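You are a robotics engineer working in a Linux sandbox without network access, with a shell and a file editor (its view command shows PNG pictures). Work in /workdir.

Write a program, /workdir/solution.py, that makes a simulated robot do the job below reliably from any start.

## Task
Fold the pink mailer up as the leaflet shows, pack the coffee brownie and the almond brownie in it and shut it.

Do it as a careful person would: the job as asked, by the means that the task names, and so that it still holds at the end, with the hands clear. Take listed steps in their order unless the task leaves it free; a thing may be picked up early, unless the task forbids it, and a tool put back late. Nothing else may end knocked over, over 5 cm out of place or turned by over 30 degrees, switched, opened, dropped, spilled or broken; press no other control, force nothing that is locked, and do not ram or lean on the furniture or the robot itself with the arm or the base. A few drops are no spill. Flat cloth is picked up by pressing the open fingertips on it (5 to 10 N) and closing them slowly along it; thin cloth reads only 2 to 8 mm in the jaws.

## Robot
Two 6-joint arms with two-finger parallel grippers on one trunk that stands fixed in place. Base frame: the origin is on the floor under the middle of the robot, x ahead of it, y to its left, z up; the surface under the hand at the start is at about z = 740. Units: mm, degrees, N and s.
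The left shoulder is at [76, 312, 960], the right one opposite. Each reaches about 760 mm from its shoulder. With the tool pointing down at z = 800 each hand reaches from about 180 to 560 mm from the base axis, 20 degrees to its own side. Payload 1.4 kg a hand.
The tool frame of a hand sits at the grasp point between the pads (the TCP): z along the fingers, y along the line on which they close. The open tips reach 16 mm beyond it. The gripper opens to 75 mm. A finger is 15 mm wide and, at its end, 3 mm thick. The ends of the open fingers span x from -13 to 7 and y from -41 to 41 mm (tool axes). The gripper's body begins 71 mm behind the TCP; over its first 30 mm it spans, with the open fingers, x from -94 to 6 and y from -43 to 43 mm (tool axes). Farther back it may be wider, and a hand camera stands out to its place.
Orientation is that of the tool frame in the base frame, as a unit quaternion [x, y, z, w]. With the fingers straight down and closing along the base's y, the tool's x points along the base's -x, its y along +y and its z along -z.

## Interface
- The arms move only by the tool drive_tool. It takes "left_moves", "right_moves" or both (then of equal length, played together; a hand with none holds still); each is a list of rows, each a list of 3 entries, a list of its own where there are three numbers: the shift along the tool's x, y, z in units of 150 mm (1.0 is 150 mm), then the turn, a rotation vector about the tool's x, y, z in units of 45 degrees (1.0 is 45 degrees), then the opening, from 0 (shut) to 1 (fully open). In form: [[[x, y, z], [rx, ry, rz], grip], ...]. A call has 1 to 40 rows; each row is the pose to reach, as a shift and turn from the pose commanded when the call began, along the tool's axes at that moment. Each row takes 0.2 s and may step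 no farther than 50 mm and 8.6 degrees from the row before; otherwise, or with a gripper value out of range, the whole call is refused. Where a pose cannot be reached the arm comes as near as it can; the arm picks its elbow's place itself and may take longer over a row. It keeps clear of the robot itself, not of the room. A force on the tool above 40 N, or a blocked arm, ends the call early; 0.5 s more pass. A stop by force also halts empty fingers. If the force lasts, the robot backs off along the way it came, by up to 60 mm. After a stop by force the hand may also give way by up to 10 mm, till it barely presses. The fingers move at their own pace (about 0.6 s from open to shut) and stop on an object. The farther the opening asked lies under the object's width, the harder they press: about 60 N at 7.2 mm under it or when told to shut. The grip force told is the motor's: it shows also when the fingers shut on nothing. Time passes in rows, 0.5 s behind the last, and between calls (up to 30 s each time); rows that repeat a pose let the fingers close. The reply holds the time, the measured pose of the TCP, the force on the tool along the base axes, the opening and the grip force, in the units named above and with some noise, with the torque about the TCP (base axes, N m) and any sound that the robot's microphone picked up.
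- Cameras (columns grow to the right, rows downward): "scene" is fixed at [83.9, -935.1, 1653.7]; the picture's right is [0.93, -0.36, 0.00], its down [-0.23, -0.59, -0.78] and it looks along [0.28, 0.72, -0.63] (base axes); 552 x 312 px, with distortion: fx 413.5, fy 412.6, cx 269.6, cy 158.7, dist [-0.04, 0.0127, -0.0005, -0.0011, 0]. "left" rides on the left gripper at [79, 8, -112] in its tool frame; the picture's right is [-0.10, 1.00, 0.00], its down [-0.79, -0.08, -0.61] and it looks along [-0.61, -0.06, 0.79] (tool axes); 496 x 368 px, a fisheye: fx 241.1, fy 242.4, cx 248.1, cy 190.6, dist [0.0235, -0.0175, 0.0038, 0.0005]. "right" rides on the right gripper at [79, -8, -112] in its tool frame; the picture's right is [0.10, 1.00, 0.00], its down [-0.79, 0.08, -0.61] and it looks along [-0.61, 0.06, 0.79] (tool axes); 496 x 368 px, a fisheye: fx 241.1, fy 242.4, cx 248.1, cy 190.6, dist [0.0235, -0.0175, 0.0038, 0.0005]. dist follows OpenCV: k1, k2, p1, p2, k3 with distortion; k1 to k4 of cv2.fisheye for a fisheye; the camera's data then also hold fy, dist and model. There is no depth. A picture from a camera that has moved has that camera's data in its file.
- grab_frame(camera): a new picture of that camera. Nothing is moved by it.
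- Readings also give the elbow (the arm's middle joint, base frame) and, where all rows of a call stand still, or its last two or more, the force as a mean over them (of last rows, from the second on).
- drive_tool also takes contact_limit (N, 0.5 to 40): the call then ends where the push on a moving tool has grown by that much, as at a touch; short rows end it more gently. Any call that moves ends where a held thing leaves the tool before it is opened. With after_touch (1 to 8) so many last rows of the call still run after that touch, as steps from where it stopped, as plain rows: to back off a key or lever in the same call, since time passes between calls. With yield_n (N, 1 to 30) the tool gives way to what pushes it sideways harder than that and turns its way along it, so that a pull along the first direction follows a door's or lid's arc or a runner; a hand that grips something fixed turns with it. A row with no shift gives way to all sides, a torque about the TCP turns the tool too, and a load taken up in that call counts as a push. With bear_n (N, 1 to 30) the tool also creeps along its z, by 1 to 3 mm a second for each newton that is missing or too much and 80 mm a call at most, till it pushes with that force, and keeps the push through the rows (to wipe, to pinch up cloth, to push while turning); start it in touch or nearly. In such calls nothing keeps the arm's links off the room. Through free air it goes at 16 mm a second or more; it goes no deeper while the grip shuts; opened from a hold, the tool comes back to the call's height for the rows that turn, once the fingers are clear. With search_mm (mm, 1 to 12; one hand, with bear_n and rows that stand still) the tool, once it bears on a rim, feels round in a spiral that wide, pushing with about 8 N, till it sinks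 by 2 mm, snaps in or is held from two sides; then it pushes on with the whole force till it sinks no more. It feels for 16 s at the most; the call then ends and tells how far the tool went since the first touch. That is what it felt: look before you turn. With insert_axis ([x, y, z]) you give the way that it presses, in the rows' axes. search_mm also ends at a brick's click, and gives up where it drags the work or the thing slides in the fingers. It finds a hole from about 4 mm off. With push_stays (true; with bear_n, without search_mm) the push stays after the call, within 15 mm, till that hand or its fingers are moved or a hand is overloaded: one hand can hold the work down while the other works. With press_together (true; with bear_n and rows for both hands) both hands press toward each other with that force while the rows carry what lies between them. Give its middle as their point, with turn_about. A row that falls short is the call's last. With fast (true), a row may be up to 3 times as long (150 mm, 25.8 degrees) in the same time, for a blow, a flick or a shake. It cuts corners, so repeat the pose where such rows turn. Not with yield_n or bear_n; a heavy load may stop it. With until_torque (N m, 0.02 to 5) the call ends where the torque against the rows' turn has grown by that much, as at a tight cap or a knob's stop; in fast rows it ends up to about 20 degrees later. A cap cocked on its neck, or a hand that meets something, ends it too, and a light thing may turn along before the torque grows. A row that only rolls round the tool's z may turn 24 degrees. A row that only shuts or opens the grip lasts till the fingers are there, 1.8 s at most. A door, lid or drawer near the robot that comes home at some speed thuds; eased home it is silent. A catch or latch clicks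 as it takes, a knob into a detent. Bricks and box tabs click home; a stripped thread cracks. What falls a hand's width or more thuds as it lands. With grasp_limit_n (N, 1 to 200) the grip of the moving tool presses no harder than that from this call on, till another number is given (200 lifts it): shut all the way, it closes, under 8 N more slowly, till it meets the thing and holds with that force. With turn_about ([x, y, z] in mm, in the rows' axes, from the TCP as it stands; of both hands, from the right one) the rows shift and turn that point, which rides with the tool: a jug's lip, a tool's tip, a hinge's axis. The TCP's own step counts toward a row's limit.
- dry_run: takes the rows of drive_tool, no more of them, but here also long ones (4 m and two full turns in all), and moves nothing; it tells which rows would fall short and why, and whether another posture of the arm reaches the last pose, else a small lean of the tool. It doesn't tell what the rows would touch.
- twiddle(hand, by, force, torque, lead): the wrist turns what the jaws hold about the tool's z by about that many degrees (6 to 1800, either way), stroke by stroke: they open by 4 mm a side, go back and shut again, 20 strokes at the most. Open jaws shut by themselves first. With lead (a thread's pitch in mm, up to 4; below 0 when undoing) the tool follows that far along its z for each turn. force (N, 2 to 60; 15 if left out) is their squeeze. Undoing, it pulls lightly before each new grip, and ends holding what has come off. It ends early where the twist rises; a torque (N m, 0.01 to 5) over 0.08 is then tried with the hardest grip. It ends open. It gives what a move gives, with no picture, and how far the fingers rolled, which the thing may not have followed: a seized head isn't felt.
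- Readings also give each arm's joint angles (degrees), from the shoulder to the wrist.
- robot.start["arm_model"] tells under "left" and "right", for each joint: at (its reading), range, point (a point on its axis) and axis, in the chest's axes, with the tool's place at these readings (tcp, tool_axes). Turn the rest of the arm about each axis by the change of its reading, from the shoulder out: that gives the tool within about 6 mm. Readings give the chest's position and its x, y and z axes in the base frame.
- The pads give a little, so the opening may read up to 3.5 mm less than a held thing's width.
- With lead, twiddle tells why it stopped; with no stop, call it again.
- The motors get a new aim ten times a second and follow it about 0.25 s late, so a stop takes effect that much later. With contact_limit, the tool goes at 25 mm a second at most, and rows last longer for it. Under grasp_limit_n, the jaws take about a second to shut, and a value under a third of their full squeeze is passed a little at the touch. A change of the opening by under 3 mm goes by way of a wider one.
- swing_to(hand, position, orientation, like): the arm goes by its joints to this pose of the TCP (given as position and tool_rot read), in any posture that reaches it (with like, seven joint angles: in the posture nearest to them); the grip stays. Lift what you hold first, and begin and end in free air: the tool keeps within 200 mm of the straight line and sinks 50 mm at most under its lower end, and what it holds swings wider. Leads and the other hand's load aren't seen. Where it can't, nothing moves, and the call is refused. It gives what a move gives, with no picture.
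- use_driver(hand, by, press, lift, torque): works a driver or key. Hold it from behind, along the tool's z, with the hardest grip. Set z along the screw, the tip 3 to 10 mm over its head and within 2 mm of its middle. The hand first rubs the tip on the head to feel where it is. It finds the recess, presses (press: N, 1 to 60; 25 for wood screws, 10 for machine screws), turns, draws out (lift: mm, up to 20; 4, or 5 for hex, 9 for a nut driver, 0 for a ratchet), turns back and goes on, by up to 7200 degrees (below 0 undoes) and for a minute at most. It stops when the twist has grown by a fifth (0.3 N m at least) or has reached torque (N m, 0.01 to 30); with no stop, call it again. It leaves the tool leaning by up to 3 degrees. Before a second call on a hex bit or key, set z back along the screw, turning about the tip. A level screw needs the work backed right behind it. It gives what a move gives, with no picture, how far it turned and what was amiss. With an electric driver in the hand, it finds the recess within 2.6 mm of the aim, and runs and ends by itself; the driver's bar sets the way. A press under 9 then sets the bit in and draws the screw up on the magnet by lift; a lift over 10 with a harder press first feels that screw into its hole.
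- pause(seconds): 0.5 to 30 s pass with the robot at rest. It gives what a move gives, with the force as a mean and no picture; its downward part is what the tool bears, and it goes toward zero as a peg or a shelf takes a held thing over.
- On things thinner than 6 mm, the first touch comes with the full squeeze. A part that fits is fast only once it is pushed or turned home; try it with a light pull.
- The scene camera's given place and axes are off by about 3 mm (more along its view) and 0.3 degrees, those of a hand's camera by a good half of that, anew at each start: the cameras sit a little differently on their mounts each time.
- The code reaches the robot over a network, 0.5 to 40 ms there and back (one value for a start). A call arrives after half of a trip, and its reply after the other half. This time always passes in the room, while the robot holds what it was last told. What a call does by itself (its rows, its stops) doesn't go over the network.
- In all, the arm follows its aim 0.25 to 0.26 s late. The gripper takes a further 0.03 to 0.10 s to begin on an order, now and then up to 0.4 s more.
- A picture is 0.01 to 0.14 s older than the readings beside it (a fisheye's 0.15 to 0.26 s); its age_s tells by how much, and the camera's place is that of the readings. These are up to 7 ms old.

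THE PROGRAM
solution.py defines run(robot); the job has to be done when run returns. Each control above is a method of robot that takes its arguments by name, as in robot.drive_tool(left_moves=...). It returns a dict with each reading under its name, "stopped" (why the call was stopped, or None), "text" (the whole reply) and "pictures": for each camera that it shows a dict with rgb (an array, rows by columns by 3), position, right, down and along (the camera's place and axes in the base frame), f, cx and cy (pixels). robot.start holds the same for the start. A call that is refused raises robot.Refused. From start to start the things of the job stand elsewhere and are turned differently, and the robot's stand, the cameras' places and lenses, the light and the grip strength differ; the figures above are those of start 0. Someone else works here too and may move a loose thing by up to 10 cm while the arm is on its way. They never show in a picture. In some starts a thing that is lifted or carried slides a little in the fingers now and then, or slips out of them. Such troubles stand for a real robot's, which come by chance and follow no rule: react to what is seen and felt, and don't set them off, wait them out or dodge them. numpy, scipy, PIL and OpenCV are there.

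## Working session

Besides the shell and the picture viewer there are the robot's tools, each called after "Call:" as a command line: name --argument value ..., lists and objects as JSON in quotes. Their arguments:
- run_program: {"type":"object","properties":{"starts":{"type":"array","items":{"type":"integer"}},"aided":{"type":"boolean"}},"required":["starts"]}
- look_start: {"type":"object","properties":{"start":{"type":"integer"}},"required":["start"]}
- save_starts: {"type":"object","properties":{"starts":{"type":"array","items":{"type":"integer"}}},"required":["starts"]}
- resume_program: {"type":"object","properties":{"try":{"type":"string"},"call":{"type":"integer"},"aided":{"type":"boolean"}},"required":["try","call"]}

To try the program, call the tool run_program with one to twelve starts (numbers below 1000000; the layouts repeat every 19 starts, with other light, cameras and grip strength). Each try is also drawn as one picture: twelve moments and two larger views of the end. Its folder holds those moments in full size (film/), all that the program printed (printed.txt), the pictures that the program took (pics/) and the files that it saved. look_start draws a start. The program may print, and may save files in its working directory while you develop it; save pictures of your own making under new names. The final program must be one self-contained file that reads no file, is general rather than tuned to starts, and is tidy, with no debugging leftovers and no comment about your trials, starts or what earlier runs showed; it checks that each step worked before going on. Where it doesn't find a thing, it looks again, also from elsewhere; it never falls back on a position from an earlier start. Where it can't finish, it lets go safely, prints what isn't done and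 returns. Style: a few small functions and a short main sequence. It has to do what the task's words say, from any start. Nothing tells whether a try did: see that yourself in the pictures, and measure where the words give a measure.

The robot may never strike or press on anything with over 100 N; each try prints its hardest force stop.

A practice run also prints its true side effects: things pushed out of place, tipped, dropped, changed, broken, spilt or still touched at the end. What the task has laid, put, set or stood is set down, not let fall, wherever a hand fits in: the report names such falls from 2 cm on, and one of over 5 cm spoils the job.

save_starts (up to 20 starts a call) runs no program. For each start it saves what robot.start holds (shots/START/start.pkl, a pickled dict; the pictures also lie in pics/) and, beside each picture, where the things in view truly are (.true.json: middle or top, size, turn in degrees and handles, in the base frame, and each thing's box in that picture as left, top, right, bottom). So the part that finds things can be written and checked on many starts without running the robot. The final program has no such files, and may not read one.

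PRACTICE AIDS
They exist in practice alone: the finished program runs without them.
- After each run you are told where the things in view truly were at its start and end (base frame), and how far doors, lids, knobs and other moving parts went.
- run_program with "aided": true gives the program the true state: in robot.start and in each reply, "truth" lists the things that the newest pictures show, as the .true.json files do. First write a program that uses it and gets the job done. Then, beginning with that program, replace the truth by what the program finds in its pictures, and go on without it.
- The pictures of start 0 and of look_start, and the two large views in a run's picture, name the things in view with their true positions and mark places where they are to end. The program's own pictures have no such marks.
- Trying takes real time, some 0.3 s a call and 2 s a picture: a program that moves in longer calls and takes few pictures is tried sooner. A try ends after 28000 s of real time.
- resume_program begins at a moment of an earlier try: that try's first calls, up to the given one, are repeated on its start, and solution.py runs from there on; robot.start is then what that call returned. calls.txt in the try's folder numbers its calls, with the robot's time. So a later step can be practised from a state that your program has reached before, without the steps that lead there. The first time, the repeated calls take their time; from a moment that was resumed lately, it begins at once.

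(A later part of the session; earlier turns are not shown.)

```bash
cd /workdir/dev; cat p1_math.py p2_arm.py p9z_main.py; cat e27.py
```

```text
"""Folds the mailer blank into a box, packs both brownies and shuts the lid. Units: mm, degrees, N."""
import re
from contextlib import suppress
from functools import reduce

import cv2
import numpy as np
from scipy.spatial.transform import Rotation

X, Y, Z = np.eye(3)


class NotDone(Exception):
    """A step of the job could not be finished."""


class Bumped(NotDone):
    """A move was cut short by a force, or it did not feel as it should."""


# ---------------------------------------------------------------- poses

def unit(v):
    v = np.asarray(v, float)
    return v / np.linalg.norm(v)


def sin(degrees):
    return np.sin(np.radians(degrees))


def cos(degrees):
    return np.cos(np.radians(degrees))


def heading(v):
    return np.degrees(np.arctan2(v[1], v[0]))


def wrap(degrees):
    return (degrees + 180) % 360 - 180


def turn(vector):
    """The rotation matrix of a rotation vector."""
    return cv2.Rodrigues(np.radians(np.asarray(vector, float)))[0]


def turn_of(R):
    return Rotation.from_matrix(R).as_rotvec(degrees=True)


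def pose(p=(0, 0, 0), R=None):
    T = np.eye(4)
    T[:3, 3] = p
    if R is not None:
        T[:3, :3] = R
    return T


def nudge(x):
    return pose(x[:3], turn(x[3:6]))


def inv(T):
    return pose(-T[:3, :3].T @ T[:3, 3], T[:3, :3].T)


def apply(T, p):
    return np.asarray(p, float) @ T[:3, :3].T + T[:3, 3]


def hinge(point, vector):
    R = turn(vector)
    return pose(np.asarray(point, float) - R @ np.asarray(point, float), R)


def apart(A, B):
    """The shift and the turn that lead from pose A to pose B."""
    return np.r_[B[:3, 3] - A[:3, 3], turn_of(B[:3, :3] @ A[:3, :3].T)]


def between(A, B, share):
    d = share * apart(A, B)
    return pose(A[:3, 3] + d[:3], turn(d[3:]) @ A[:3, :3])


def facing(along, camera):
    """The tool's orientation with the fingers along one direction and the camera's side towards another."""
    z = unit(along)
    x = unit(np.asarray(camera, float) - z * np.dot(camera, z))
    return np.column_stack([x, np.cross(z, x), z])


def slopes(function, x, step=0.01):
    """A function's value and its derivatives."""
    value = function(x)
    return value, np.array([(function(x + step * e) - value) / step for e in np.eye(len(x))]).T


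# ---------------------------------------------------------------- arms

SHOULDER, UPPER, FORE, CRANK, WRIST = 20.0, 264.0, 252.25, 13.772, 73.8
WRIST_IN_TOOL = np.array([-44.0, 0.0, -166.55])
TIP = np.array([0.0, 0.0, 16.0])
LOW = np.array([-148, -88, 2, -88, 2, -118]) + 3.0
HIGH = np.array([173, 118, 175, 88, 178, 118]) - 3.0
FRICTION = np.array([0.25, 0.95, 0.75, 0.55, 0.55, 0.55])
STIFFNESS = np.array([80, 80, 80, 10, 10, 10]) * 1000 * np.pi / 180
ERROR_SPREAD = np.r_[[2.5] * 6, 15, 15, 5, 0.7, 0.7, 0.7, 1.2, 1.2, 1.2, 0.2, 0.2, 0.2, 0.3, 0.3, 0.3, [0.15] * 6]
FLIP = np.diag([-1.0, 1.0, -1.0])
ROBOT = pose([0, 0, 741.5], turn(Z * -90))


def loads(q):
    """The shares of their greatest weight that the three pitch joints bear."""
    hand = 1.7 * sin(q[1] + q[2] + q[3])
    fore = hand + 5.2 * sin(q[1] + q[2] - CRANK)
    return np.array([(fore + 8.5 * sin(q[1])) / 12, fore / 6, hand / 1.7])


class Arm:
    """One arm: its kinematics, the errors of its readings and what it was last told."""

    def __init__(self, start, name):
        self.name, self.side = name, 1 if name == "right" else -1
        chest = pose(start["chest position"], Rotation.from_matrix(np.array(start["chest axes"]).T).as_matrix())
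        self.base = chest @ pose([60, -300 * self.side, 0])
        self.mirror = np.diag([1.0, self.side, 1.0, 1.0])
        self.error = np.zeros(len(ERROR_SPREAD))
        self.sights = []
        self.lead, self.drag, self.push, self.grip = np.zeros(6), np.zeros((2, 6)), np.zeros(3), 1.0
        self.command, self.point = None, TIP
        self.read(start)
        self.q, self.mount = self.angles, inv(self.reading) @ Camera(start["pictures"][name]).pose

    def read(self, reply):
        self.reading = pose(reply[self.name + "_position"], Rotation.from_quat(reply[self.name + "_tool_rot"]).as_matrix())
        self.angles = self.inverse(self.reading)
        self.gap = reply[self.name + "_finger_gap"]
        self.force = np.array(reply[self.name + "_contact_force"])

    def rest(self):
        self.command, self.q, self.lead, self.push = self.reading, self.angles, np.zeros(6), np.zeros(3)

    def forward(self, q):
        pitch, fore = q[1] + q[2] + q[3] - 180, q[1] + q[2] - CRANK
        out = SHOULDER + UPPER * sin(q[1]) + FORE * sin(fore) - WRIST * sin(pitch)
        up = UPPER * cos(q[1]) + FORE * cos(fore) - WRIST * cos(pitch)
        R = turn(Z * q[0]) @ turn(Y * pitch) @ turn(X * (90 - q[4])) @ turn(Z * -q[5]) @ FLIP
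        T = pose(np.array([out * cos(q[0]), out * sin(q[0]), up]) - R @ WRIST_IN_TOOL, R)
        return self.base @ self.mirror @ T @ self.mirror

    def inverse(self, T):
        """The joint angles for a pose as it is read; they may lie beyond the limits."""
        T = self.mirror @ inv(self.base) @ T @ self.mirror
        wrist = apply(T, WRIST_IN_TOOL)
        swing = heading(wrist)
        M = turn(Z * -swing) @ T[:3, :3] @ FLIP
        pitch, lean = np.degrees([np.arctan2(M[0, 2], M[2, 2]), np.arcsin(np.clip(-M[1, 2], -1, 1))])
        out = np.hypot(*wrist[:2]) - SHOULDER + WRIST * sin(pitch)
        up = wrist[2] + WRIST * cos(pitch)
        bend = np.degrees(np.arccos(np.clip((out ** 2 + up ** 2 - UPPER ** 2 - FORE ** 2) / (2 * UPPER * FORE), -1, 1)))
        raised = heading([up, out]) - heading([UPPER + FORE * cos(bend), FORE * sin(bend)])
        elbow = bend + CRANK
        return np.array([swing, raised, elbow, pitch + 180 - raised - elbow, 90 - lean, -heading([M[1, 1], M[1, 0]])])

    def slack(self, q, lead, error):
        return error[:6] + np.r_[0, error[18:21] * loads(q), 0, 0] + error[21:27] * lead

    def truly(self, q, lead=None, error=None):
        """Where the tool really is when the joints read q."""
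        error = self.error if error is None else error
        slack = self.slack(q, self.lead if lead is None else lead, error)
        return self.base @ nudge(error[6:12]) @ inv(self.base) @ self.forward(q + slack)

    def joints_for(self, T):
        """The readings at which the tool really is at this pose."""
        q = self.inverse(self.base @ inv(nudge(self.error[6:12])) @ inv(self.base) @ T)
        return q - self.slack(q, self.lead, self.error)

    def room(self, T):
        """By how many degrees the joints stay within their limits at this pose."""
        q = self.joints_for(T)
        return min((q - LOW).min(), (HIGH - q).min(), q[2] - CRANK - 8)

    @property
    def aim(self):
        return self.truly(self.q)

    @property
    def place(self):
        return self.truly(self.angles)

    @property
    def lag(self):
        return apply(self.aim, self.point) - apply(self.place, self.point)

    def felt(self):
        """The force with which the tool pushes, by how far it has stayed behind its aim."""
        J = slopes(lambda q: apply(self.forward(q), self.point), self.q)[1]
        return self.push + np.linalg.solve(J @ np.diag(180 / np.pi / STIFFNESS) @ J.T, self.lag)

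    def camera_pose(self, q, lead, error):
        return self.truly(q, lead, error) @ self.mount @ nudge(error[12:18])

    def calibrate(self, seen, spread):
        """Fits the errors of the readings to the camera poses that were seen, if this new one agrees with the others."""
        def misfit(x):
            rows = [weight @ apart(np.eye(4), inv(T) @ self.camera_pose(q, lead, x)) for q, lead, T, weight in sights]
            return np.concatenate(rows + [x / ERROR_SPREAD])

        sights, error = self.sights + [(self.angles, self.lead, seen, np.linalg.cholesky(np.linalg.inv(spread)).T)], self.error
        for _ in range(3):
            value, J = slopes(misfit, error)
            error = error - np.linalg.lstsq(J, value, rcond=None)[0]
        note(self.name[0], round((misfit(error) ** 2).sum()))
        if (misfit(error) ** 2).sum() < 30 + 20 * len(sights):
            self.sights, self.error = sights, error

    def row(self, q, grip, push, point):
        """The next commanded pose: it leads the joints by their friction and by the force that is asked."""
        self.lead = np.clip(self.lead + (q - self.q) / 0.15, -1, 1)
        self.q, self.grip, self.push, self.point = q, grip, push, point
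        told = q + self.lead * FRICTION * np.r_[1, 0.6 + 0.7 * loads(q)[0], 1, 1, 1, 1]
        told = told + (self.drag[0] * (1 - self.lead) + self.drag[1] * (1 + self.lead)) / 2
        if push.any():
            told = told + slopes(lambda a: apply(self.forward(a), point), q)[1].T @ push * 180 / np.pi / STIFFNESS
        return self.forward(np.clip(told, LOW - 2, HIGH + 2))

    def learn(self, moved):
        """Takes what is left of a free move as friction, and leads each joint towards its aim again."""
        short = self.q - self.angles
        for j in np.flatnonzero((moved * self.lead > 0.1) | (short * self.lead > 0.1)):
            if abs(self.lead[j]) > 0.9:
                way = int(self.lead[j] > 0)
                self.drag[way, j] = np.clip(self.drag[way, j] + 0.8 * short[j], -1, 1)
        self.lead = np.where(abs(short) > 0.2, np.sign(short), self.lead)


def spot(p, lean=(0, 0), camera=-90):
    """A fingertip's pose: its place, how far the hand leans towards x and y, and the heading of the camera's side."""
    along = -np.r_[np.tan(np.radians(lean)), 1]
    return pose(p, facing(along, [cos(camera), sin(camera), 0]))


class Path:
    """The rows of one arm, from where it was last sent.

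    They are given as poses of a point of the tool in a frame whose x points to the arm's own side.
    """

    def __init__(self, arm, frame=ROBOT, tip=TIP):
        self.arm, self.rows, self.q, self.grip = arm, [], arm.q, arm.grip
        self.frame, self.tool = frame @ np.diag([arm.side, 1, 1, 1]), pose(-np.asarray(tip, float)) @ arm.mirror
        self.T, self.push = self.local(arm.aim), arm.push @ self.frame[:3, :3]

    def local(self, T):
        return inv(self.frame) @ T @ inv(self.tool)

    def joints(self, T):
        return self.arm.joints_for(self.frame @ T @ self.tool)

    def room(self, T):
        return self.arm.room(self.frame @ T @ self.tool)

    def add(self, q):
        self.q = np.clip(q, LOW, HIGH)
        self.rows.append((self.q, self.grip, self.frame[:3, :3] @ self.push, inv(self.tool)[:3, 3]))

    def to(self, goal=None, pace=30.0, push=None, rows=1):
        """A straight move, at so many mm a row, while the force at the point changes to the one given."""
        start, first = self.T, self.push
        goal = start if goal is None else goal
        push = first if push is None else np.asarray(push, float)
        d = apart(start, goal)
        n = int(np.ceil(max(rows, np.linalg.norm(d[:3]) / pace, np.linalg.norm(d[3:]) / min(6, pace / 2.5),
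                            np.linalg.norm(push - first) / 3) - 1e-6))
        for i in range(1, n + 1):
            self.push = first + (push - first) * i / n
            self.add(self.joints(between(start, goal, i / n)))
        self.T = goal
        return self

    def by(self, shift, **how):
        return self.to(pose(shift) @ self.T, **how)

    def swing(self, goal):
        """A move by the joints, which never sinks under its lower end."""
        first, last = self.q, np.clip(self.joints(goal), LOW, HIGH)
        trail = [self.arm.truly(first + (last - first) * s) for s in np.linspace(0, 1, 9)]
        steps = np.array([apart(a, b) for a, b in zip(trail, trail[1:])]).reshape(8, 2, 3)
        n = int(8 * (np.linalg.norm(steps, axis=2) / [34, 6]).max()) + 1
        for i in range(1, n + 1):
            T = self.local(self.arm.truly(first + (last - first) * i / n))
            T[2, 3] = max(T[2, 3], min(self.T[2, 3], goal[2, 3]))
            self.add(self.joints(T))
        self.T = goal
        return self

    def jaws(self, gap, rows=0):
        self.grip = float(np.clip(gap / 75, 0, 1))
        return self.wait(rows)

    def wait(self, rows):
        for _ in range(rows):
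            self.add(self.q)
        return self


class Hands:
    """Both arms, the calls that move them, and what is known of the things on the table."""

    def __init__(self, robot):
        self.robot, self.heard = robot, ""
        self.both = self.left, self.right = Arm(robot.start, "left"), Arm(robot.start, "right")
        self.box, self.angles, self.locked = None, dict.fromkeys(PANELS, 0), set()
        self.brownies, self.far, self.station = {}, None, None

    def path(self, arm, tip=TIP):
        return Path(arm, self.box, tip)

    def other(self, arm):
        return self.left if arm is self.right else self.right

    def nearest(self, p):
        return self.right if p[1] < 0 else self.left

    def heed(self, reply):
        self.reply = reply
        self.heard += " ".join(re.findall("heard: (.*)", reply["text"]))
        for arm in self.both:
            arm.read(reply)

    def anchor(self, arm):
        """Sends an arm to where it is, so that its commanded pose is known again."""
        arm.command = arm.reading
        self.heed(self.robot.swing_to(hand=arm.name, position=arm.command[:3, 3].tolist(),
                                      orientation=Rotation.from_matrix(arm.command[:3, :3]).as_quat().tolist()))

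    def send(self, rows, **options):
        """Drives through the first of these poses in one call; gives the ones that are left."""
        arms, steps = list(rows[0]), []
        for arm in arms:
            if arm.command is None:
                self.anchor(arm)
        last = {arm: arm.command for arm in arms}
        for row in rows:
            n = int((np.linalg.norm([apart(last[arm], row[arm][0]).reshape(2, 3) for arm in arms], axis=2) / [47, 7]).max()) + 1
            steps += [{arm: (between(last[arm], row[arm][0], k / n), row[arm][1]) for arm in arms} for k in range(1, n + 1)]
            last = {arm: row[arm][0] for arm in arms}
        moves, count = {arm.name + "_moves": [] for arm in arms}, 0
        while count < min(40, len(steps)) and all(not m or np.linalg.norm(m[-1][1]) < 2.3 for m in moves.values()):
            for arm, (T, grip) in steps[count].items():
                D = inv(arm.command) @ T
                moves[arm.name + "_moves"].append([(D[:3, 3] / 150).tolist(), (turn_of(D[:3, :3]) / 45).tolist(), grip])
            count += 1
        self.heed(self.robot.drive_tool(**moves, **options))
        stopped = self.reply["stopped"] or ""
        unheld = re.search(r"row (\d+).*left the tool", stopped)
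        if unheld:
            idle = {arm: (arm.command, arm.grip) for arm in self.both if arm.command is not None}
            for arm in self.both:
                arm.command = arm.reading
            return [{**idle, **row} for row in steps[min(int(unheld[1]), len(steps) - 1):]]
        if stopped:
            for arm in self.both:
                arm.rest()
            raise Bumped(stopped)
        short = re.findall(r"out of reach.*?row (\d+).*?short by ([\d.]+) mm", self.reply["text"])
        for arm in arms:
            arm.command = None if "out of reach" in self.reply["text"] else steps[count - 1][arm][0]
        if any(float(distance) > 40 for _, distance in short):
            for arm in arms:
                arm.q = arm.angles
            raise Bumped("a pose is out of reach")
        return steps[min([count] + [int(row) for row, _ in short]):]

    def play(self, *paths, **options):
        """Runs the paths side by side."""
        count = max(len(path.rows) for path in paths)
        for path in paths:
            path.wait(count - len(path.rows))
        rows = [{path.arm: (path.arm.row(*path.rows[i]), path.rows[i][1]) for path in paths} for i in range(count)]
        while rows:
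            rows = self.send(rows, **options)

    def place(self, *paths, within=1.5):
        """Runs free moves and corrects their ends by the readings."""
        for _ in range(4):
            before = [path.arm.angles for path in paths]
            self.play(*[path.wait(2) for path in paths])
            off = [path.arm for path in paths if np.linalg.norm(apart(path.arm.place, path.arm.aim)[:3]) > within]
            for path, angles in zip(paths, before):
                lead = path.arm.lead
                path.arm.learn(path.arm.angles - angles)
                if path.arm not in off:
                    path.arm.lead = lead
            if not off:
                break
            paths = [Path(arm) for arm in off]

    def settle(self):
        """Waits till both hands stand still, as pictures are older than the readings."""
        for _ in range(5):
            before = [arm.reading for arm in self.both]
            self.heed(self.robot.pause(seconds=0.5))
            if max(np.linalg.norm(apart(T, arm.reading) * [1, 1, 1, 4, 4, 4]) for T, arm in zip(before, self.both)) < 2:
                break

    def look(self, arm=None):
        """A picture from an arm's camera, with the pose at which it really is; else from the scene camera."""
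        name = arm.name if arm else "scene"
        if arm:
            self.settle()
        camera = Camera(self.robot.grab_frame(camera=name)["pictures"][name])
        if arm:
            arm.angles = arm.inverse(camera.pose @ inv(arm.mount))
            camera.pose = arm.camera_pose(arm.angles, arm.lead, arm.error)
        return camera


# ---------------------------------------------------------------- the job

WORK = 435
SIDE_WALL = ("outer", "rim", "inner")


def bend(hands, step, arm, expected, least):
    """Repeats a step till it has run smoothly and the panels that it bends are seen to stand at about this angle at least."""
    for attempt in range(5):
        bring(hands)
        smooth = True
        try:
            step(hands, arm)
        except Bumped:
            smooth = attempt > 1
            withdraw(hands, arm)
        locate(hands, expected)
        if smooth and min(hands.angles[name] for name, angle in expected.items() if angle > least) > least * (1 - 0.07 * attempt):
            return
    raise NotDone(f"step {step.__name__} did not bend the card far enough")


def clear_table(hands):
    for name in hands.brownies:
        clear_away(hands, name)
    locate(hands)


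def back_station(hands, room):
    """The back wall is worked where that much room is left before the leaflet; turned a little where it is far off."""
    x = min(hands.far - room, 400)
    return x, -90 - np.clip((x - 385) / 4, 0, 10)


def begin_back(hands):
    hands.station = back_station(hands, 312) if hands.far > 630 else (hands.far - 290, -55)
    bring(hands)
    if min(len(arm.sights) for arm in hands.both) < 7:
        calibrate(hands)
        locate(hands)
    bend(hands, loosen_back, hands.right, {"back": 20}, 11)
    hands.station = back_station(hands, 312)
    bend(hands, start_back, hands.right, {"back": 45, "lid": -5}, 30)


def raise_back(hands):
    if hands.box[0, 3] < 375:
        hands.station = back_station(hands, 228)
    bend(hands, finish_back, hands.right, {"back": 73}, 56)
    hands.station = WORK, -90


def raise_front(hands):
    for arm in hands.both:
        bend(hands, loosen_side, arm, {("inner", arm.side): 16}, 10)
    bend(hands, loosen_front, hands.right, {"front": 16}, 9)
    bend(hands, push_front, hands.right, {"front": 74}, 58)


def turn_ears(hands):
    for arm in hands.both:
        bend(hands, fold_ears, arm, {("front ear", arm.side): 85, ("back ear", arm.side): 85}, 60)


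def close_side(hands, arm):
    """Rolls a side up and presses it home, while the other hand holds the far ears or the far side."""
    other, second = hands.other(arm), bool(hands.locked)
    if second:
        take_side(hands, other, 13)
        glance(hands, arm)
    else:
        square_walls(hands, arm)
    hands.angles.update(front=88, back=88)
    lean_lid(hands, arm)
    if hands.angles["outer", arm.side] < 20:
        fold_ear(hands, arm, "back")
    if not roll_side(hands, arm):
        lean_lid(hands, arm)
        if not roll_side(hands, arm):
            raise Bumped("the side caught on its way up")
    lock_side(hands, arm, None if second else other)
    let_go(hands, arm, *[other] * second)


def raise_side(hands, arm):
    names = [(name, arm.side) for name in SIDE_WALL]
    for _ in range(4):
        hands.heard, walls = "", {name: hands.angles[name] for name in ENDS}
        carry_back(hands) if hands.locked else bring(hands)
        try:
            close_side(hands, arm)
        except Bumped:
            withdraw(hands, arm)
        if "click" in hands.heard:
            names += [("front ear", arm.side), ("back ear", arm.side)]
            hands.angles.update(dict.fromkeys(names, 90))
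            hands.locked.update(names, ["front"])
            return locate(hands)
        locate(hands, {**walls, **{name: max(hands.angles[name], 1) for name in names}})
    raise NotDone(f"the {arm.name} side wall did not click home")


def raise_sides(hands):
    raise_side(hands, hands.right)
    hands.station = WORK + 5, -91
    raise_side(hands, hands.left)
    hands.station = WORK + 23, -91


def pack_both(hands):
    carry_back(hands)
    pack(hands, "almond", 31, -14)
    pack(hands, "coffee", -19, 3)


def close_lid(hands, arm):
    """Does what is left to do of wings, tuck and lid."""
    if slant_of(hands) > 158 and hands.angles["tuck"] > 75:
        return press_lid(hands, arm)
    if slant_of(hands) > 124:
        raise_lid(hands, arm)
        locate(hands, {"lid": 36, "tuck": 50})
    if slant_of(hands) < 108 or min(hands.angles["wing", side] for side in (1, -1)) < 70:
        fold_wings(hands)
        leave_wing(hands, arm)
        reach_tuck(hands, arm)
        leave_wing(hands, hands.other(arm))
    else:
        reach_tuck(hands, arm)
    fold_tuck(hands, arm)
    steer_tuck(hands, arm)
    tuck_in(hands, arm)


def shut_lid(hands):
    locate(hands)
    carry_back(hands)
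    for _ in range(4):
        try:
            close_lid(hands, hands.right)
        except Bumped:
            withdraw(hands)
        hands.angles["back"] = 87
        locate(hands, {"lid": 90, "tuck": 88, ("wing", 1): 89, ("wing", -1): 89})
        if slant_of(hands) > 170 and hands.angles["tuck"] > 70:
            return
    raise NotDone("the lid is not shut with its tuck inside")


STEPS = (calibrate, clear_table, begin_back, raise_back, raise_front, turn_ears, raise_sides, pack_both, shut_lid)


def run(robot):
    hands = Hands(robot)
    try:
        for step in STEPS:
            step(hands)
    except Exception as trouble:
        print(f"Not done, from {step.__name__} on: {trouble}")
        with suppress(robot.Refused):
            withdraw(hands)
def truth_box(hands, cam='scene'):
    spy = hands.robot; spy.grab_frame(camera=cam); spy.shots[-1]['pose'] = None
    return true_state(spy, spy.n)
def follow(hands, cam='scene'):
    B, A = truth_box(hands, cam)
    if B is not None: hands.box = B @ hands.rel
    return A
def slide2(hands, trails, force, gap, ahead):
    def ends(step):
        return [step(Path(arm), reaching(arm, trail[0])) for arm, trail in trails.items()]
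    hands.place(*ends(lambda path, T: path.jaws(gap).swing(pose([20, 0, 50]) @ T).to(pose(Z * 25) @ T).to(pose(Z * 8) @ T, pace=9)), within=3)
    hands.play(*ends(lambda path, T: path.to(T, pace=1.5).to(push=-Z * force).wait(1)))
    count, more = len(next(iter(trails.values()))), dict.fromkeys(trails, 0)
    for first in range(1, count + 8, 4):
        paths = [Path(arm) for arm in trails]
        for path in paths:
            for i in np.unique(np.minimum(range(first, first + 4), count - 1)):
                before, T = (reaching(path.arm, p) for p in trails[path.arm][i - 1:i + 1])
                step = (T - before)[:3, 3]
                path.to(T, push=more[path.arm] + force * (ahead * step / (np.linalg.norm(step) + 0.2) - Z))
        hands.play(*[path.wait(1) for path in paths])
        for path in paths:
            more[path.arm] += 0.8 * (path.arm.felt() - path.arm.push) @ path.frame[:3, :3] * [1, 1, 0]
        if first == 5 or first == 1 and count < 6: report(hands, f'slid {first}/{count}')
        if first + 4 >= count and max(np.linalg.norm((path.T - path.local(path.arm.place))[:2, 3]) for path in paths) < 3:
            break
    paths = [Path(arm) for arm in trails]
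    hands.play(*[path.to(path.local(path.arm.place), push=-Z * force).to(push=[0, 0, 0]).by([20, 0, 50]) for path in paths])
def stroke(hands, name, angle, force, step=9, gap=0, ahead=0.5, radius=112):
    a = hands.box; goal = lying(hands.station[0], 0, heading(a[:, 0]) + angle)
    count = int((np.linalg.norm(apart(a, goal)[:2]) + radius / 56 * abs(angle)) / step) + 3
    poses = [between(a, goal, s) for s in np.linspace(0, 1, count)]
    across = a[:3, :3].T @ turn(Z * -angle / 2) @ Y * 112 if radius == 112 else -X * radius
    try: slide2(hands, {arm: [apply(T, Z * CARD - across * arm.side) for T in poses] for arm in hands.both}, force, gap, ahead)
    except Bumped: withdraw(hands)
    follow(hands); log(f'STROKE {name} {angle} eff {apart(a, hands.box)[5] / angle:.2f} left {ints(apart(goal, hands.box)[:2])}')
def state(hands, arm):
    B = inv(hands.box); d = apart(arm.aim, arm.place)
    return f"o{ints(B[:3, :3] @ (apply(arm.place, arm.point) - apply(arm.aim, arm.point)))}r{(B[:3, :3] @ d[3:])[0]:.1f}g{arm.gap:.1f}"
def trial(hands, name, roll=-2, side=0, more=0, first=9, shift=0, top=10):
    arm = hands.right; s = Span(hands, arm, (60, -END), Y, 0, 60, 22); inside = 4.5 + more; out = []; a = hands.box
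    hands.place(s.path(72).jaws(72).swing(s.at(roll, inside, 40)).to(s.at(roll, inside, 6)))
    hands.play(s.path(72).to(s.at(roll, inside, 1), pace=1.2).to(push=-Z * first).wait(1)); out.append(state(hands, arm))
    hands.play(s.path(72).to(s.at(roll, inside + shift, 1), push=Y * side - Z * first).jaws(61, 3), grasp_limit_n=20); out.append(state(hands, arm))
    hands.play(s.path(72).to(push=Y * side - Z * 18).jaws(54, 4), grasp_limit_n=20); out.append(state(hands, arm))
    hands.play(s.path(60).to(s.at(top, -1.5, 1), push=-Z * 17, pace=6).wait(1)); out.append(state(hands, arm))
    B, A = truth_box(hands, 'right')
    hands.play(s.path(60).to(s.at(0, -1.5, 1), pace=6).jaws(72, 3).to(push=[0, 0, 0]).by(Z * 30, pace=12))
    if B is not None: hands.box = B @ hands.rel
    log(f'TRIAL {name} F={A.get("front", -99):.1f} dv={(inv(a) @ hands.box)[1, 3]:.1f}', *out)
plain_set = Hands.play
def spy_play(self, *paths, **o):
    if sys._getframe(1).f_code.co_name == 'pick' and o:
        f = sys._getframe(1).f_locals; find_brownie(self.look(f['arm']), f['name'], f['found'][:, 3], 130, self.far); log('   ^ low look')
    return plain_set(self, *paths, **o)
spy_play.__code__ = spy_play.__code__.replace(co_name='play')
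Hands.play = spy_play
def experiment(hands):
    calibrate(hands); clear_table(hands)
    hands.rel = inv(true_state(hands.robot, hands.robot.n - 3)[0]) @ hands.box
    hands.station = min(hands.far - 318, 432), -90
    for i in range(5):
        miss = wrap(-90 - heading(hands.box[:, 0]))
        if at_station(hands, 2): break
        a = hands.box; x = hands.station
        hands.station = (a[0, 3] - 20 if abs(miss) > 62 else x[0]), 0
        stroke(hands, 'bring10', np.clip(miss * 1.3 + 0.1, -60, 60), 8); hands.station = x
    for name, how in dict(f5=dict(force=5), f9=dict(force=9), r5=dict(force=5, radius=205), r9=dict(force=9, radius=205), f7fast=dict(force=7, step=20), f7open=dict(force=7, gap=30)).items():
        stroke(hands, name, -24, **how); stroke(hands, name, max(12, -90 - heading(hands.box[:, 0]) + 6), **how)
    locate(hands); hands.rel = inv(true_state(hands.robot, hands.robot.n - 3)[0]) @ hands.box
    park(hands, hands.left)
    for k in range(2):
        for name, how in dict(base={}, r0=dict(roll=-0.3), r4=dict(roll=-3.7), p3=dict(side=3), sh=dict(shift=5.5, side=1.5), in2=dict(more=2.5), f4=dict(first=4.5), f4p=dict(first=4.5, side=2, shift=3)).items():
            try: trial(hands, name, **how)
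            except Bumped: withdraw(hands); follow(hands)
```

```bash
cd /workdir/dev; cat p3_cam.py p4_model.py p5_see.py p9_lid.py
```

```text
# ---------------------------------------------------------------- cameras

class Camera:
    """A picture with its lens, its pose (x right, y down, z along the view) and the colours that matter."""

    def __init__(self, picture):
        self.focal = np.array([picture["f"], picture.get("fy", picture["f"])], float)
        self.centre = np.array([picture["cx"], picture["cy"]], float)
        self.dist = np.array(picture.get("dist", np.zeros(5)), float)
        self.fisheye = picture.get("model") == "fisheye"
        axes = np.column_stack([picture["right"], picture["down"], picture["along"]])
        self.pose = pose(picture["position"], Rotation.from_matrix(axes).as_matrix())
        rgb = cv2.GaussianBlur(np.float32(picture["rgb"]), (0, 0), 0.7)
        red, green, blue = cv2.split(np.log(rgb + 12))
        self.lit = np.clip((rgb.max(2) / np.float32(np.percentile(rgb.max(2), 90)) - 0.27) / 0.15, 0, 1)
        self.light, self.pink, self.yellow = green, red + blue - 2 * green, green - blue
        wood = (self.lit > 0.9) & (self.yellow > np.percentile(self.yellow[self.lit > 0.9], 75))
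        self.pink -= np.median(self.pink[wood])
        self.yellow -= np.median(self.yellow[wood])
        glare = np.clip((rgb[..., 0] - 235) / 15, 0, 1)
        self.card = np.clip((self.pink + 0.1 * glare - 0.27) / 0.1, -1, 1) * self.lit

    def pixels(self, p):
        """Pixels of points given in the camera's own frame."""
        k, r = self.dist, np.hypot(p[..., 0], p[..., 1]) + 1e-9
        theta = np.minimum(np.arctan2(r, p[..., 2]), 1.4 if self.fisheye else 1.1)
        if self.fisheye:
            t2 = theta ** 2
            xy = p[..., :2] * (theta * (1 + t2 * (k[0] + t2 * (k[1] + t2 * (k[2] + t2 * k[3])))) / r)[..., None]
        else:
            x, y, r2 = p[..., 0] * np.tan(theta) / r, p[..., 1] * np.tan(theta) / r, np.tan(theta) ** 2
            g = 1 + r2 * (k[0] + r2 * (k[1] + r2 * k[4]))
            xy = np.stack([x * g + 2 * k[2] * x * y + k[3] * (r2 + 2 * x * x),
                           y * g + 2 * k[3] * x * y + k[2] * (r2 + 2 * y * y)], -1)
        return xy * self.focal + self.centre

    def project(self, points):
        return self.pixels(apply(inv(self.pose), points))

    def plan(self, image, xs, ys, level):
        """An image as seen from above, a row for each y."""
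        return sample(image, self.project(np.dstack([*np.meshgrid(xs, ys), np.full((len(ys), len(xs)), level)])))


def sample(image, pixels):
    return cv2.remap(np.float32(image), np.float32(pixels), None, cv2.INTER_LINEAR)


# ---------------------------------------------------------------- the mailer
# Its frame: x to the right, y towards the lid, z up, from the middle of the floor's card.

TABLE, CARD = 740.0, 3.0
SIDE, END, HEIGHT = 98.3, 61.5, 63.0
EAR, RIM, INNER, LID, WING = 94.8, 161.5, 168.1, 244.2, 87.0


def mirrored(half):
    return half + [(-x, y) for x, y in half[::-1]]


def panels():
    """Each panel's parent, a point and the axis of its crease, and its outline in the flat blank."""
    notch = [(0, -114.8), (7.1, -117.5), (10.5, -124.5)]
    parts = {"floor": (None, None, None, mirrored([(SIDE, -END), (SIDE, END)])),
             "front": ("floor", (0, -END), -X, mirrored(notch + [(EAR, -124.5), (EAR, -END)])),
             "back": ("floor", (0, END), X, mirrored([(EAR, END), (EAR, END + HEIGHT)])),
             "lid": ("back", (0, END + HEIGHT), X, mirrored([(WING, END + HEIGHT), (WING, LID)])),
             "tuck": ("lid", (0, LID), X, mirrored([(82.8, LID), (82.8, 284), (77, 295), (67, 301)]))}
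    ear = [(EAR, 64), (153.2, 64), (153.2, 107.5), (128, 121.2), (EAR, 123.5)]
    wing = [(WING, 126), (107.5, 132.8), (126.3, 152), (141.7, 176.5), (141.7, 220), (WING, 238)]
    inner = [(INNER, 59.3), (230.4, 56.8), (230.4, 44), (233.2, 43), (233.2, 22), (230.4, 21)]
    for s in (1, -1):
        def part(parent, x, outline, flip=1):
            return parent, (s * x, 0), -s * Y, [(s * u, flip * v) for u, v in outline][::s * flip]

        parts["front ear", s] = part("front", EAR, ear, -1)
        parts["back ear", s] = part("back", EAR, ear)
        parts["wing", s] = part("lid", WING, wing)
        parts["outer", s] = part("floor", SIDE, [(SIDE, -END), (RIM, -END), (RIM, END), (SIDE, END)])
        parts["rim", s] = part(("outer", s), RIM, [(RIM, -59.6), (INNER, -59.3), (INNER, 59.3), (RIM, 59.6)])
        parts["inner", s] = part(("rim", s), INNER, [(u, -v) for u, v in inner] + inner[::-1])
    return parts


PANELS = panels()
LARGE = [name for name in PANELS if name != "floor" and "ear" not in name[0]]


def folded(name, angles):
    """Takes points of a panel from the flat blank to where these angles put them."""
    parent, point, axis, _ = PANELS[name]
    if parent is None:
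        return np.eye(4)
    return folded(parent, angles) @ hinge((*point, 0), axis * angles.get(name, 0))


def border(name, step):
    """Points all round a panel of the flat blank, and the outward directions there."""
    corners = np.pad(PANELS[name][3], ((0, 0), (0, 1)))
    return np.array([(a + (b - a) * share, unit(np.cross(b - a, Z))) for a, b in zip(corners, np.roll(corners, -1, 0)) if (a != b).any()
                     for share in np.linspace(0, 1, int(np.linalg.norm(b - a) / step) + 1, endpoint=False)]).transpose(1, 0, 2)


def cut_edge():
    """Points along the flat blank's outer edge, and the outward directions there."""
    def on_card(p):
        return any(cv2.pointPolygonTest(np.float32(outline), tuple(p[:2]), False) >= 0 for *_, outline in PANELS.values())

    return np.array([(p + Z * CARD / 2, out) for name in PANELS for p, out in zip(*border(name, 3))
                     if not (on_card(p + out) or on_card(p + 5 * out))]).transpose(1, 0, 2)


BORDERS = {name: border(name, 30)[0] for name in PANELS}
OUTLINE, OUTWARD = cut_edge()
CONTENTS = np.array([(u, v, z) for u in (-66, 66) for v in (-46, 52) for z in (5, 22)])


def shape(box, angles):
    """The borders of all panels in the base frame."""
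    poses = {None: box}
    for name, (parent, point, axis, _) in PANELS.items():
        poses[name] = poses[parent] @ hinge((*point, 0), axis * angles.get(name, 0)) if parent else box
    return [apply(poses[name], BORDERS[name]) for name in PANELS]


def lying(x, y, yaw):
    return pose([x, y, TABLE + CARD / 2], turn(Z * yaw))


# ---------------------------------------------------------------- seeing

def stencil(outlines, yaw, step):
    """A kernel that averages a plan view over these outlines."""
    half = int(max(np.linalg.norm(outline, axis=1).max() for outline in outlines) / step) + 2
    kernel = np.zeros((2 * half + 1, 2 * half + 1), np.uint8)
    for outline in outlines:
        cv2.fillPoly(kernel, [np.int32(16 * (outline @ turn(Z * yaw)[:2, :2].T / step + half))], 1, cv2.LINE_8, 4)
    return np.float32(kernel / kernel.sum())


def best_match(rate, xs, ys, yaws):
    """The best of the marks that a function gives for each yaw to all places of a plan view, and its pose."""
    marks = np.array([rate(yaw) for yaw in yaws])
    k, j, i = np.unravel_index(marks.argmax(), marks.shape)
    return marks.max(), lying(xs[i], ys[j], yaws[k])


def find_blank(camera):
    """The flat blank's rough pose, or None."""
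    xs, ys = np.arange(-100, 900, 8), np.arange(-700, 700, 8)
    plan, outlines = camera.plan(camera.card, xs, ys, TABLE + CARD), [points[:, :2] for points in BORDERS.values()]
    mark, box = best_match(lambda yaw: cv2.filter2D(plan, -1, stencil(outlines, yaw, 8)), xs, ys, np.arange(0, 360, 4))
    return box if mark > 0.55 else None


def find_leaflet(camera, box):
    """The x at which the bare table ends beyond the flat blank."""
    xs, ys = np.arange(box[0, 3], 1000, 2), np.arange(-100, 101, 10)
    other = camera.plan(camera.pink - camera.yellow > 0.22, xs, ys, TABLE)
    blank_end = apply(box, OUTLINE)[:, 0].max()
    other[:, xs < blank_end] = 0
    other[:, -40:] = 1
    lasting = cv2.blur(other, (30, 1), anchor=(0, 0))
    return np.percentile(xs[((other > 0.5) & (lasting > 0.8)).argmax(1)], 30)


def rectangle(left, right, low, high):
    return np.array([(left, low), (right, low), (right, high), (left, high)])


WRAPPER = rectangle(-50, 50, -18, 18)
AROUND = [rectangle(-50, 50, 22, 30), rectangle(-50, 50, -30, -22), rectangle(55, 63, -18, 18), rectangle(-63, -55, -18, 18)]
LETTERS = [rectangle(-45, -25, -4, 4), rectangle(25, 45, -4, 4), rectangle(-25, 25, -16, 16)]


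def dark_print(camera):
    """Thin dark strokes on a pale ground, away from the fingers; only a hand's camera is near enough for them."""
    strokes = cv2.morphologyEx(camera.light, cv2.MORPH_BLACKHAT, np.ones((9, 9)))
    pale = (abs(camera.pink - 0.12) < 0.2) & (camera.yellow > -0.35) & (cv2.blur(camera.lit, (25, 25)) > 0.8)
    return np.clip(strokes - 0.05, 0, 0.3) * pale * camera.fisheye


def find_brownie(camera, name, near, reach, far):
    """A brownie's pose within reach of a place: where its wrapper stands out on all four sides. None if nowhere."""
    if name == "almond":
        colour, strokes = np.clip(-0.4 * camera.yellow - 0.7 * camera.pink, -0.1, 0.4), 0 * camera.light
    else:
        colour, strokes = 0.6 * camera.light - camera.yellow - 3 * np.maximum(abs(camera.pink - 0.08) - 0.14, 0), dark_print(camera)
    bare = (camera.lit > 0.9) & (camera.yellow > -0.2) & (abs(camera.pink) < 0.15)

    def search(near, reach, step, yaws):
        def mean(image, outline, yaw):
            return cv2.filter2D(image, -1, stencil([outline], yaw, step))

        def rate(yaw):
            sides = [mean(around, side, yaw) for side in AROUND]
            lettered = np.min([mean(ink, part, yaw) for part in LETTERS], 0)
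            return mean(inside, WRAPPER, yaw) - 0.7 * np.max(sides, 0) - 0.3 * np.mean(sides, 0) + 3 * lettered - unlikely

        xs, ys = (np.arange(middle - reach - 70, middle + reach + 71, step) for middle in near[:2])
        plan, ink, wood, card = (camera.plan(image, xs, ys, TABLE + 19) for image in (colour, strokes, bare, camera.card > 0.5))
        weighted, wood, card = (cv2.blur(image, (180 // step, 180 // step)) for image in (plan * wood, wood, card))
        around = np.maximum(plan, weighted / (wood + 1e-3) - 0.08)
        inside = cv2.morphologyEx(plan, cv2.MORPH_CLOSE, np.ones((10 // step | 1,) * 2))
        unlikely = 2 * np.maximum(0.5 - wood - card, 0) + (xs > far - 45) + (np.hypot(xs - near[0], ys[:, None] - near[1]) > reach)
        return best_match(rate, xs, ys, yaws)

    _, found = search(near, reach, 3, np.arange(0, 180, 10))
    mark, found = search(found[:, 3], 9, 1, heading(found[:, 0]) + np.arange(-9, 10, 1.5))
    note('mark', round(float(mark), 2))
    return found if mark > (0.15 if camera.fisheye else 0.09) else None


def shows_packed(camera, box, name):
    """Whether a wrapper of this brownie's colour is seen within the walls of the box."""
    us, vs = np.meshgrid(np.arange(-84, 85, 2), np.arange(-58, 59, 2))
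    pink = sample(camera.pink, camera.project(apply(box, np.dstack([us, vs, 0 * us + 21]))))
    tint = cv2.medianBlur(np.float32(pink / max(np.percentile(pink, 75), 0.3)), 5)
    patch = tint < -0.1 if name == "almond" else abs(tint - 0.28) < 0.36
    area = 4 * cv2.morphologyEx(np.uint8(patch), cv2.MORPH_OPEN, np.ones((5, 5))).sum()
    note(name, 'area', area)
    return area > 2200


def silhouette(camera, borders, contents):
    mask = np.zeros(camera.card.shape, np.uint8)
    pixels = np.int32(16 * camera.project(np.vstack(borders)))
    for part in np.split(pixels, np.cumsum([len(points) for points in borders[:-1]])):
        cv2.fillPoly(mask, [part], 1, cv2.LINE_8, 4)
    return cv2.fillConvexPoly(mask, cv2.convexHull(np.int32(camera.project(contents))), 0)


def climb(rate, x, moves, steps):
    """Goes uphill along these moves, in ever finer steps."""
    best = rate(x)
    for step in steps:
        before = None
        while best != before:
            before = best
            for move in [sign * step * move for move in moves for sign in (1, -1)]:
                while (mark := rate(x + move)) > best:
                    best, x = mark, x + move
    return x


def fit_mailer(cameras, box, angles, unsure=(), locked=()):
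    """The mailer's pose and angles whose silhouettes cover the most pink; the share of pink in them, and its area.

    Angles that are neither flat nor locked are refined; those that are unsure are tried over their whole range.
    """
    names = [name for name in PANELS if (angles[name] or name in unsure) and name not in locked]
    first = np.array([*box[:2, 3], heading(box[:, 0]), *[angles[name] for name in names]], float)
    moves = dict(zip(["x", "y", "yaw", *names], np.diag([1, 1, 0.5] + [1.5] * len(names))))
    if "back" in moves and "lid" in moves:
        moves["slant"] = moves["back"] - moves["lid"]

    def masks(x):
        borders = shape(lying(*x[:3]), {**angles, **dict(zip(names, x[3:]))})
        return [silhouette(camera, borders, apply(lying(*x[:3]), CONTENTS * ("front" in locked))) for camera in cameras]

    def rate(x):
        covered = sum(cv2.mean(camera.card, mask)[0] * cv2.countNonZero(mask) for camera, mask in zip(cameras, masks(x)))
        return covered - 3 * np.abs(x - first)[3:].sum() - 1000 * np.maximum(-8 - x[3:], 0).sum()

    x = first
    for _ in range(2):
        x = climb(rate, x, list(moves.values())[:3], (16, 4))
        for name in [name for name in names if name in unsure]:
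            x = max([x] + [x + moves[name] / 1.5 * (angle - x[3 + names.index(name)]) for angle in range(0, 121, 6)], key=rate)
    x = climb(rate, x, moves.values(), (4, 2, 1, 0.5))
    inside = np.concatenate([camera.card[mask > 0] for camera, mask in zip(cameras, masks(x))])
    return lying(*x[:3]), {**angles, **dict(zip(names, x[3:]))}, inside.sum() / max(abs(inside).sum(), 2000), inside.sum()


def find_edges(camera, points, outward, reach):
    """Where the pink ends, near these points of the camera's frame: pixels, and which were found."""
    px = camera.pixels(points)
    normal = camera.pixels(points + outward) - px
    normal /= np.linalg.norm(normal, axis=1)[:, None] + 1e-9
    d = np.arange(-reach - 3, reach + 3.01, 0.5)
    line = px[:, None] + d[None, :, None] * normal[:, None]
    pink, lit = sample(camera.pink, line), sample(camera.lit, line)
    fall = (pink[:, 4:-8] - pink[:, 8:-4]) * (np.minimum(lit[:, :-12], lit[:, 12:]) > 0.5)
    k, i = fall[:, 1:-1].argmax(1) + 1, np.arange(len(px))
    a, b, c = fall[i, k - 1], fall[i, k], fall[i, k + 1]
    shift = d[6:-6][k] + 0.25 * np.clip((a - c) / (a - 2 * b + c - 1e-9), -2, 2)
    return px + shift[:, None] * normal, b > 0.12


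def fit_blank(camera, seen):
    """The flat blank's pose in the camera's frame and its covariance; None where too few edges agree."""
    def covered(x):
        spots = apply(nudge(x) @ seen, OUTLINE - 8 * OUTWARD)
        return sample(camera.card, camera.pixels(spots)[:, None]).sum() - 0.1 * (x[3:] ** 2).sum()

    seen = nudge(climb(covered, np.zeros(6), np.diag([3, 3, 0, 1, 1, 1]), (4, 2, 1))) @ seen
    along = np.cross(Z, OUTWARD)
    for reach in (20, 14, 8, 4, 3):
        points = apply(seen, OUTLINE)
        tangent = camera.pixels(points + along @ seen[:3, :3].T) - camera.pixels(points)
        target, found = find_edges(camera, points, OUTWARD @ seen[:3, :3].T, reach)
        normal = (tangent[:, ::-1] * [1, -1] / (np.linalg.norm(tangent, axis=1)[:, None] + 1e-9))[found]
        for _ in range(5):
            miss, J = slopes(lambda x: ((camera.pixels(apply(nudge(x) @ seen, OUTLINE[found])) - target[found]) * normal).sum(1), np.zeros(6))
            weight = 1 / (1 + (miss / (0.3 + reach / 8)) ** 2)
            firm = (J.T * weight) @ J + np.diag([1, 1, 1, 10, 10, 10]) * (0.3 if reach > 10 else 1e-3)
            seen = nudge(-np.linalg.solve(firm, (J.T * weight) @ miss)) @ seen
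    note(f'{(abs(miss) < 0.8).sum()}/{found.sum()}')
    if (abs(miss) < 0.8).sum() < max(200, 0.7 * found.sum()):
        return None
    return seen, 8 * np.linalg.inv(firm) + np.diag([0.4, 0.4, 0.4, 0.1, 0.1, 0.1]) ** 2


# ---------------------------------------------------------------- the lid

LOWERED, PROPPED, SQUEEZED = 130, 133, 152


def slant_of(hands):
    """How far the lid has come over from lying flat on the table; 180 is shut."""
    return hands.angles["back"] + hands.angles["lid"]


def on_lid(hands, panel, slant, bend=0):
    """The pose of a wing or the tuck when the lid stands at this slant."""
    back = np.interp(slant, (85, 120), (85, 90))
    return folded(panel, {"back": back, "lid": slant - back, panel: bend})


def at_wing(hands, bend, slant, out=0):
    """The pose of the jaws astride a wing, or so far drawn back from it."""
    along = [-cos(48), -sin(48), 0]
    return on_lid(hands, ("wing", 1), slant, bend) @ pose([WING + 22, 190, 0], facing(along, -Y)) @ pose(-Z * out)


def fold_wings(hands):
    """Each hand takes a wing and turns it in; together they lower the lid till the wings are between the walls."""
    first, bent = min(slant_of(hands), 122), {arm: np.clip(hands.angles["wing", arm.side], 22, 88) for arm in hands.both}
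    hands.place(*[hands.path(arm, PAD).jaws(66).swing(at_wing(hands, bend, first + 4, 90)).to(at_wing(hands, bend, first + 2, 55), pace=15)
                  for arm, bend in bent.items()], within=2.5)
    hands.play(*[hands.path(arm, PAD).to(at_wing(hands, bend, first), pace=10).jaws(6, 3).jaws(0, 3) for arm, bend in bent.items()],
               grasp_limit_n=25)
    report(hands, f'gripped {hands.left.gap} {hands.right.gap}', 'scene')
    if min(arm.gap for arm in hands.both) < 0.6:
        raise Bumped("a wing is not between the jaws")
    paths = [hands.path(arm, PAD) for arm in hands.both]
    for bend, slant in ((40, 78), (60, 82), (78, 88), (88, 98), (93, 108), (94, 119), (93, LOWERED)):
        for path in paths:
            path.to(at_wing(hands, max(bend, bent[path.arm]), slant), push=-Z * 0.7, pace=10)
    hands.play(*[path.wait(2) for path in paths])
    hands.angles["lid"] = LOWERED - hands.angles["back"]
    report(hands, 'lowered', 'scene')


def leave_wing(hands, arm):
    hands.play(hands.path(arm, PAD).jaws(30, 3).to(at_wing(hands, 88, LOWERED), push=[0, 0, 0]).to(at_wing(hands, 84, LOWERED - 4, 75), pace=14)
               .to(leaning([220, -75, 130], 50, -35)))
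    report(hands, 'left the wing', 'scene')


def prop_lid(hands, arm):
    """Lays the closed fingers across the rim, where they stop the wing's edge and so the lid."""
    prop = leaning([86, -40, 62], 43, 0, 180)
    hands.place(hands.path(arm, TOE).jaws(0).swing(pose([70, -10, 30]) @ prop).to(pose([28, 0, 10]) @ prop, pace=14), within=2)
    hands.play(hands.path(arm, TOE).to(pose(Z * 6) @ prop, pace=6).to(prop, push=-Z * 12, pace=2).wait(1))
    report(hands, 'propped', 'scene')


def pinch_tuck(hands, path, bend, slant, push):
    """Brings the near fingertip to the outside of the tuck and the far one, once it reaches, as far down the lid."""
    reach, tilt = table(bend, (0, 46, 14), (60, 46, 8), (90, 46, 3), (130, 44, 3))
    reach -= np.interp(bend - hands.angles["tuck"], (5, 60), (7, 0))
    gap = min(75, 2 * reach * cos(bend / 2) + 3)
    near = apply(on_lid(hands, "tuck", slant, bend), [10, LID + reach, -2])
    return path.jaws(gap).to(jaws_at(near, max(tilt, slant + min(bend / 2, 65) - 180)) @ pose(-Y * gap / 2), push=push, pace=7)


def jaws_at(p, tilt):
    """A pose with the jaws closing across the lid's front edge, tilted towards the robot."""
    return pose(p, turn(X * tilt) @ leaning(p, 12)[:3, :3])


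def reach_tuck(hands, arm):
    """Sets the near fingertip of the open jaws on the tuck, which keeps the lid from rising."""
    bend = hands.angles["tuck"]
    start = pinch_tuck(hands, hands.path(arm), bend - 16, slant_of(hands) - 2, None).T
    hands.place(hands.path(arm).jaws(75).swing(pose([130, -10, 10]) @ start).to(pose([40, 0, 15]) @ start).to(start, pace=12), within=2.5)
    path = pinch_tuck(hands, hands.path(arm), bend + 5, slant_of(hands), -Z * 0.6)
    hands.play(pinch_tuck(hands, path, bend + 5, LOWERED, None).wait(1))
    report(hands, 'on tuck', 'scene')


def fold_tuck(hands, arm):
    """The near finger bends the tuck, then the jaws squeeze it against the lid and bear down, so that the wings stay in."""
    other = hands.other(arm)
    prop_lid(hands, other)
    more = np.zeros(3)
    for bend in [bend for bend in (12, 22, 36, 52, 68, 84, 100) if bend > hands.angles["tuck"]]:
        axes = on_lid(hands, "tuck", PROPPED, bend)[:3, :3]
        force = np.array([0, 0.3 + bend / 110, min(3.9, 0.8 + bend / 7)]) + more
        path = pinch_tuck(hands, hands.path(arm), bend, PROPPED, axes @ force)
        hands.play(path.wait(1))
        more += 0.5 * (arm.felt() @ path.frame[:3, :3] @ axes - force) * [0, 1, 1]
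    report(hands, f'bend 100 {more}', 'scene')
    path = hands.path(arm)
    for bend, ahead in ((112, 1.5), (124, 0.8), (136, 0.3), (144, 0), (SQUEEZED, 0)):
        pinch_tuck(hands, path, bend, PROPPED, [0, ahead, -3.2]).wait(1)
    hands.play(path.wait(1))
    report(hands, 'tuck folded', 'scene')
    hands.play(hands.path(other, TOE).to(push=[0, 0, 0]).by([35, 0, 3], pace=9).by([50, 0, 30]))
    report(hands, 'unpropped', 'scene')


def steer_tuck(hands, arm):
    """Lowers the lid till the squeezed tuck reaches behind the front wall, bearing harder while the hand stays above its aim."""
    path = hands.path(arm)
    for slant in (142, 150, 157):
        pinch_tuck(hands, path, SQUEEZED, slant, -Z * 3.2)
    for force in (3.2, 4.7, 6.2, 7.7):
        hands.play(pinch_tuck(hands, path, SQUEEZED, 164, -Z * force).wait(2))
        report(hands, f'steered {force}', 'scene')
        if arm.lag[2] > -5:
            return
        path = hands.path(arm)
    if arm.lag[2] < -16:
        raise Bumped("the lid does not go down")


def tuck_in(hands, arm):
    """Lets the tuck spring against the front wall, and presses the lid down with the far finger."""
    path = hands.path(arm)
    for slant, gap, tilt in ((165, 38, 28), (166, 54, 6), (171, 72, -1), (177, 72, -6), (183, 72, -8)):
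        far = apply(on_lid(hands, "tuck", slant), [10, LID - 43, -2])
        path.jaws(gap).to(jaws_at(far, tilt) @ pose(Y * gap / 2), push=-Z * 4.2, pace=7)
    hands.play(path.to(push=-Z * 7).wait(2))
    report(hands, 'pressed', 'scene')
    hands.play(lift_off(hands, arm, 60))
    report(hands, 'lid free', 'scene')


def raise_lid(hands, arm):
    """Gets a fingertip under a tuck that has stayed outside, and lifts the lid by it."""
    def at(v, z):
        return leaning([60, v, min(z, 166 - 0.33 * hands.angles["tuck"])], 62, -20, -90)

    hands.place(hands.path(arm).jaws(0).swing(pose([110, 0, 80]) @ at(-84, 24)).to(pose([70, -6, 6]) @ at(-84, 24), pace=15), within=3)
    path = hands.path(arm).to(at(-84, 24), pace=10)
    for v, z in ((-82, 60), (-70, 90), (-52, 118), (-34, 140), (-20, 154)):
        path.to(at(v, z), pace=8)
    hands.play(path.wait(2))
    report(hands, 'lid raised', 'scene')
    hands.play(hands.path(arm).to(at(-34, 134), pace=8).by([100, -10, 0], pace=15))


def press_lid(hands, arm):
    hands.place(hands.path(arm).jaws(0).swing(leaning([60, -15, 200], 12)).to(leaning([10, -15, 150], 12)), within=3)
    hands.play(hands.path(arm).to(leaning([10, -35, 66], 12), push=-Z * 7, pace=6).wait(3))
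    hands.play(lift_off(hands, arm, 100))
```

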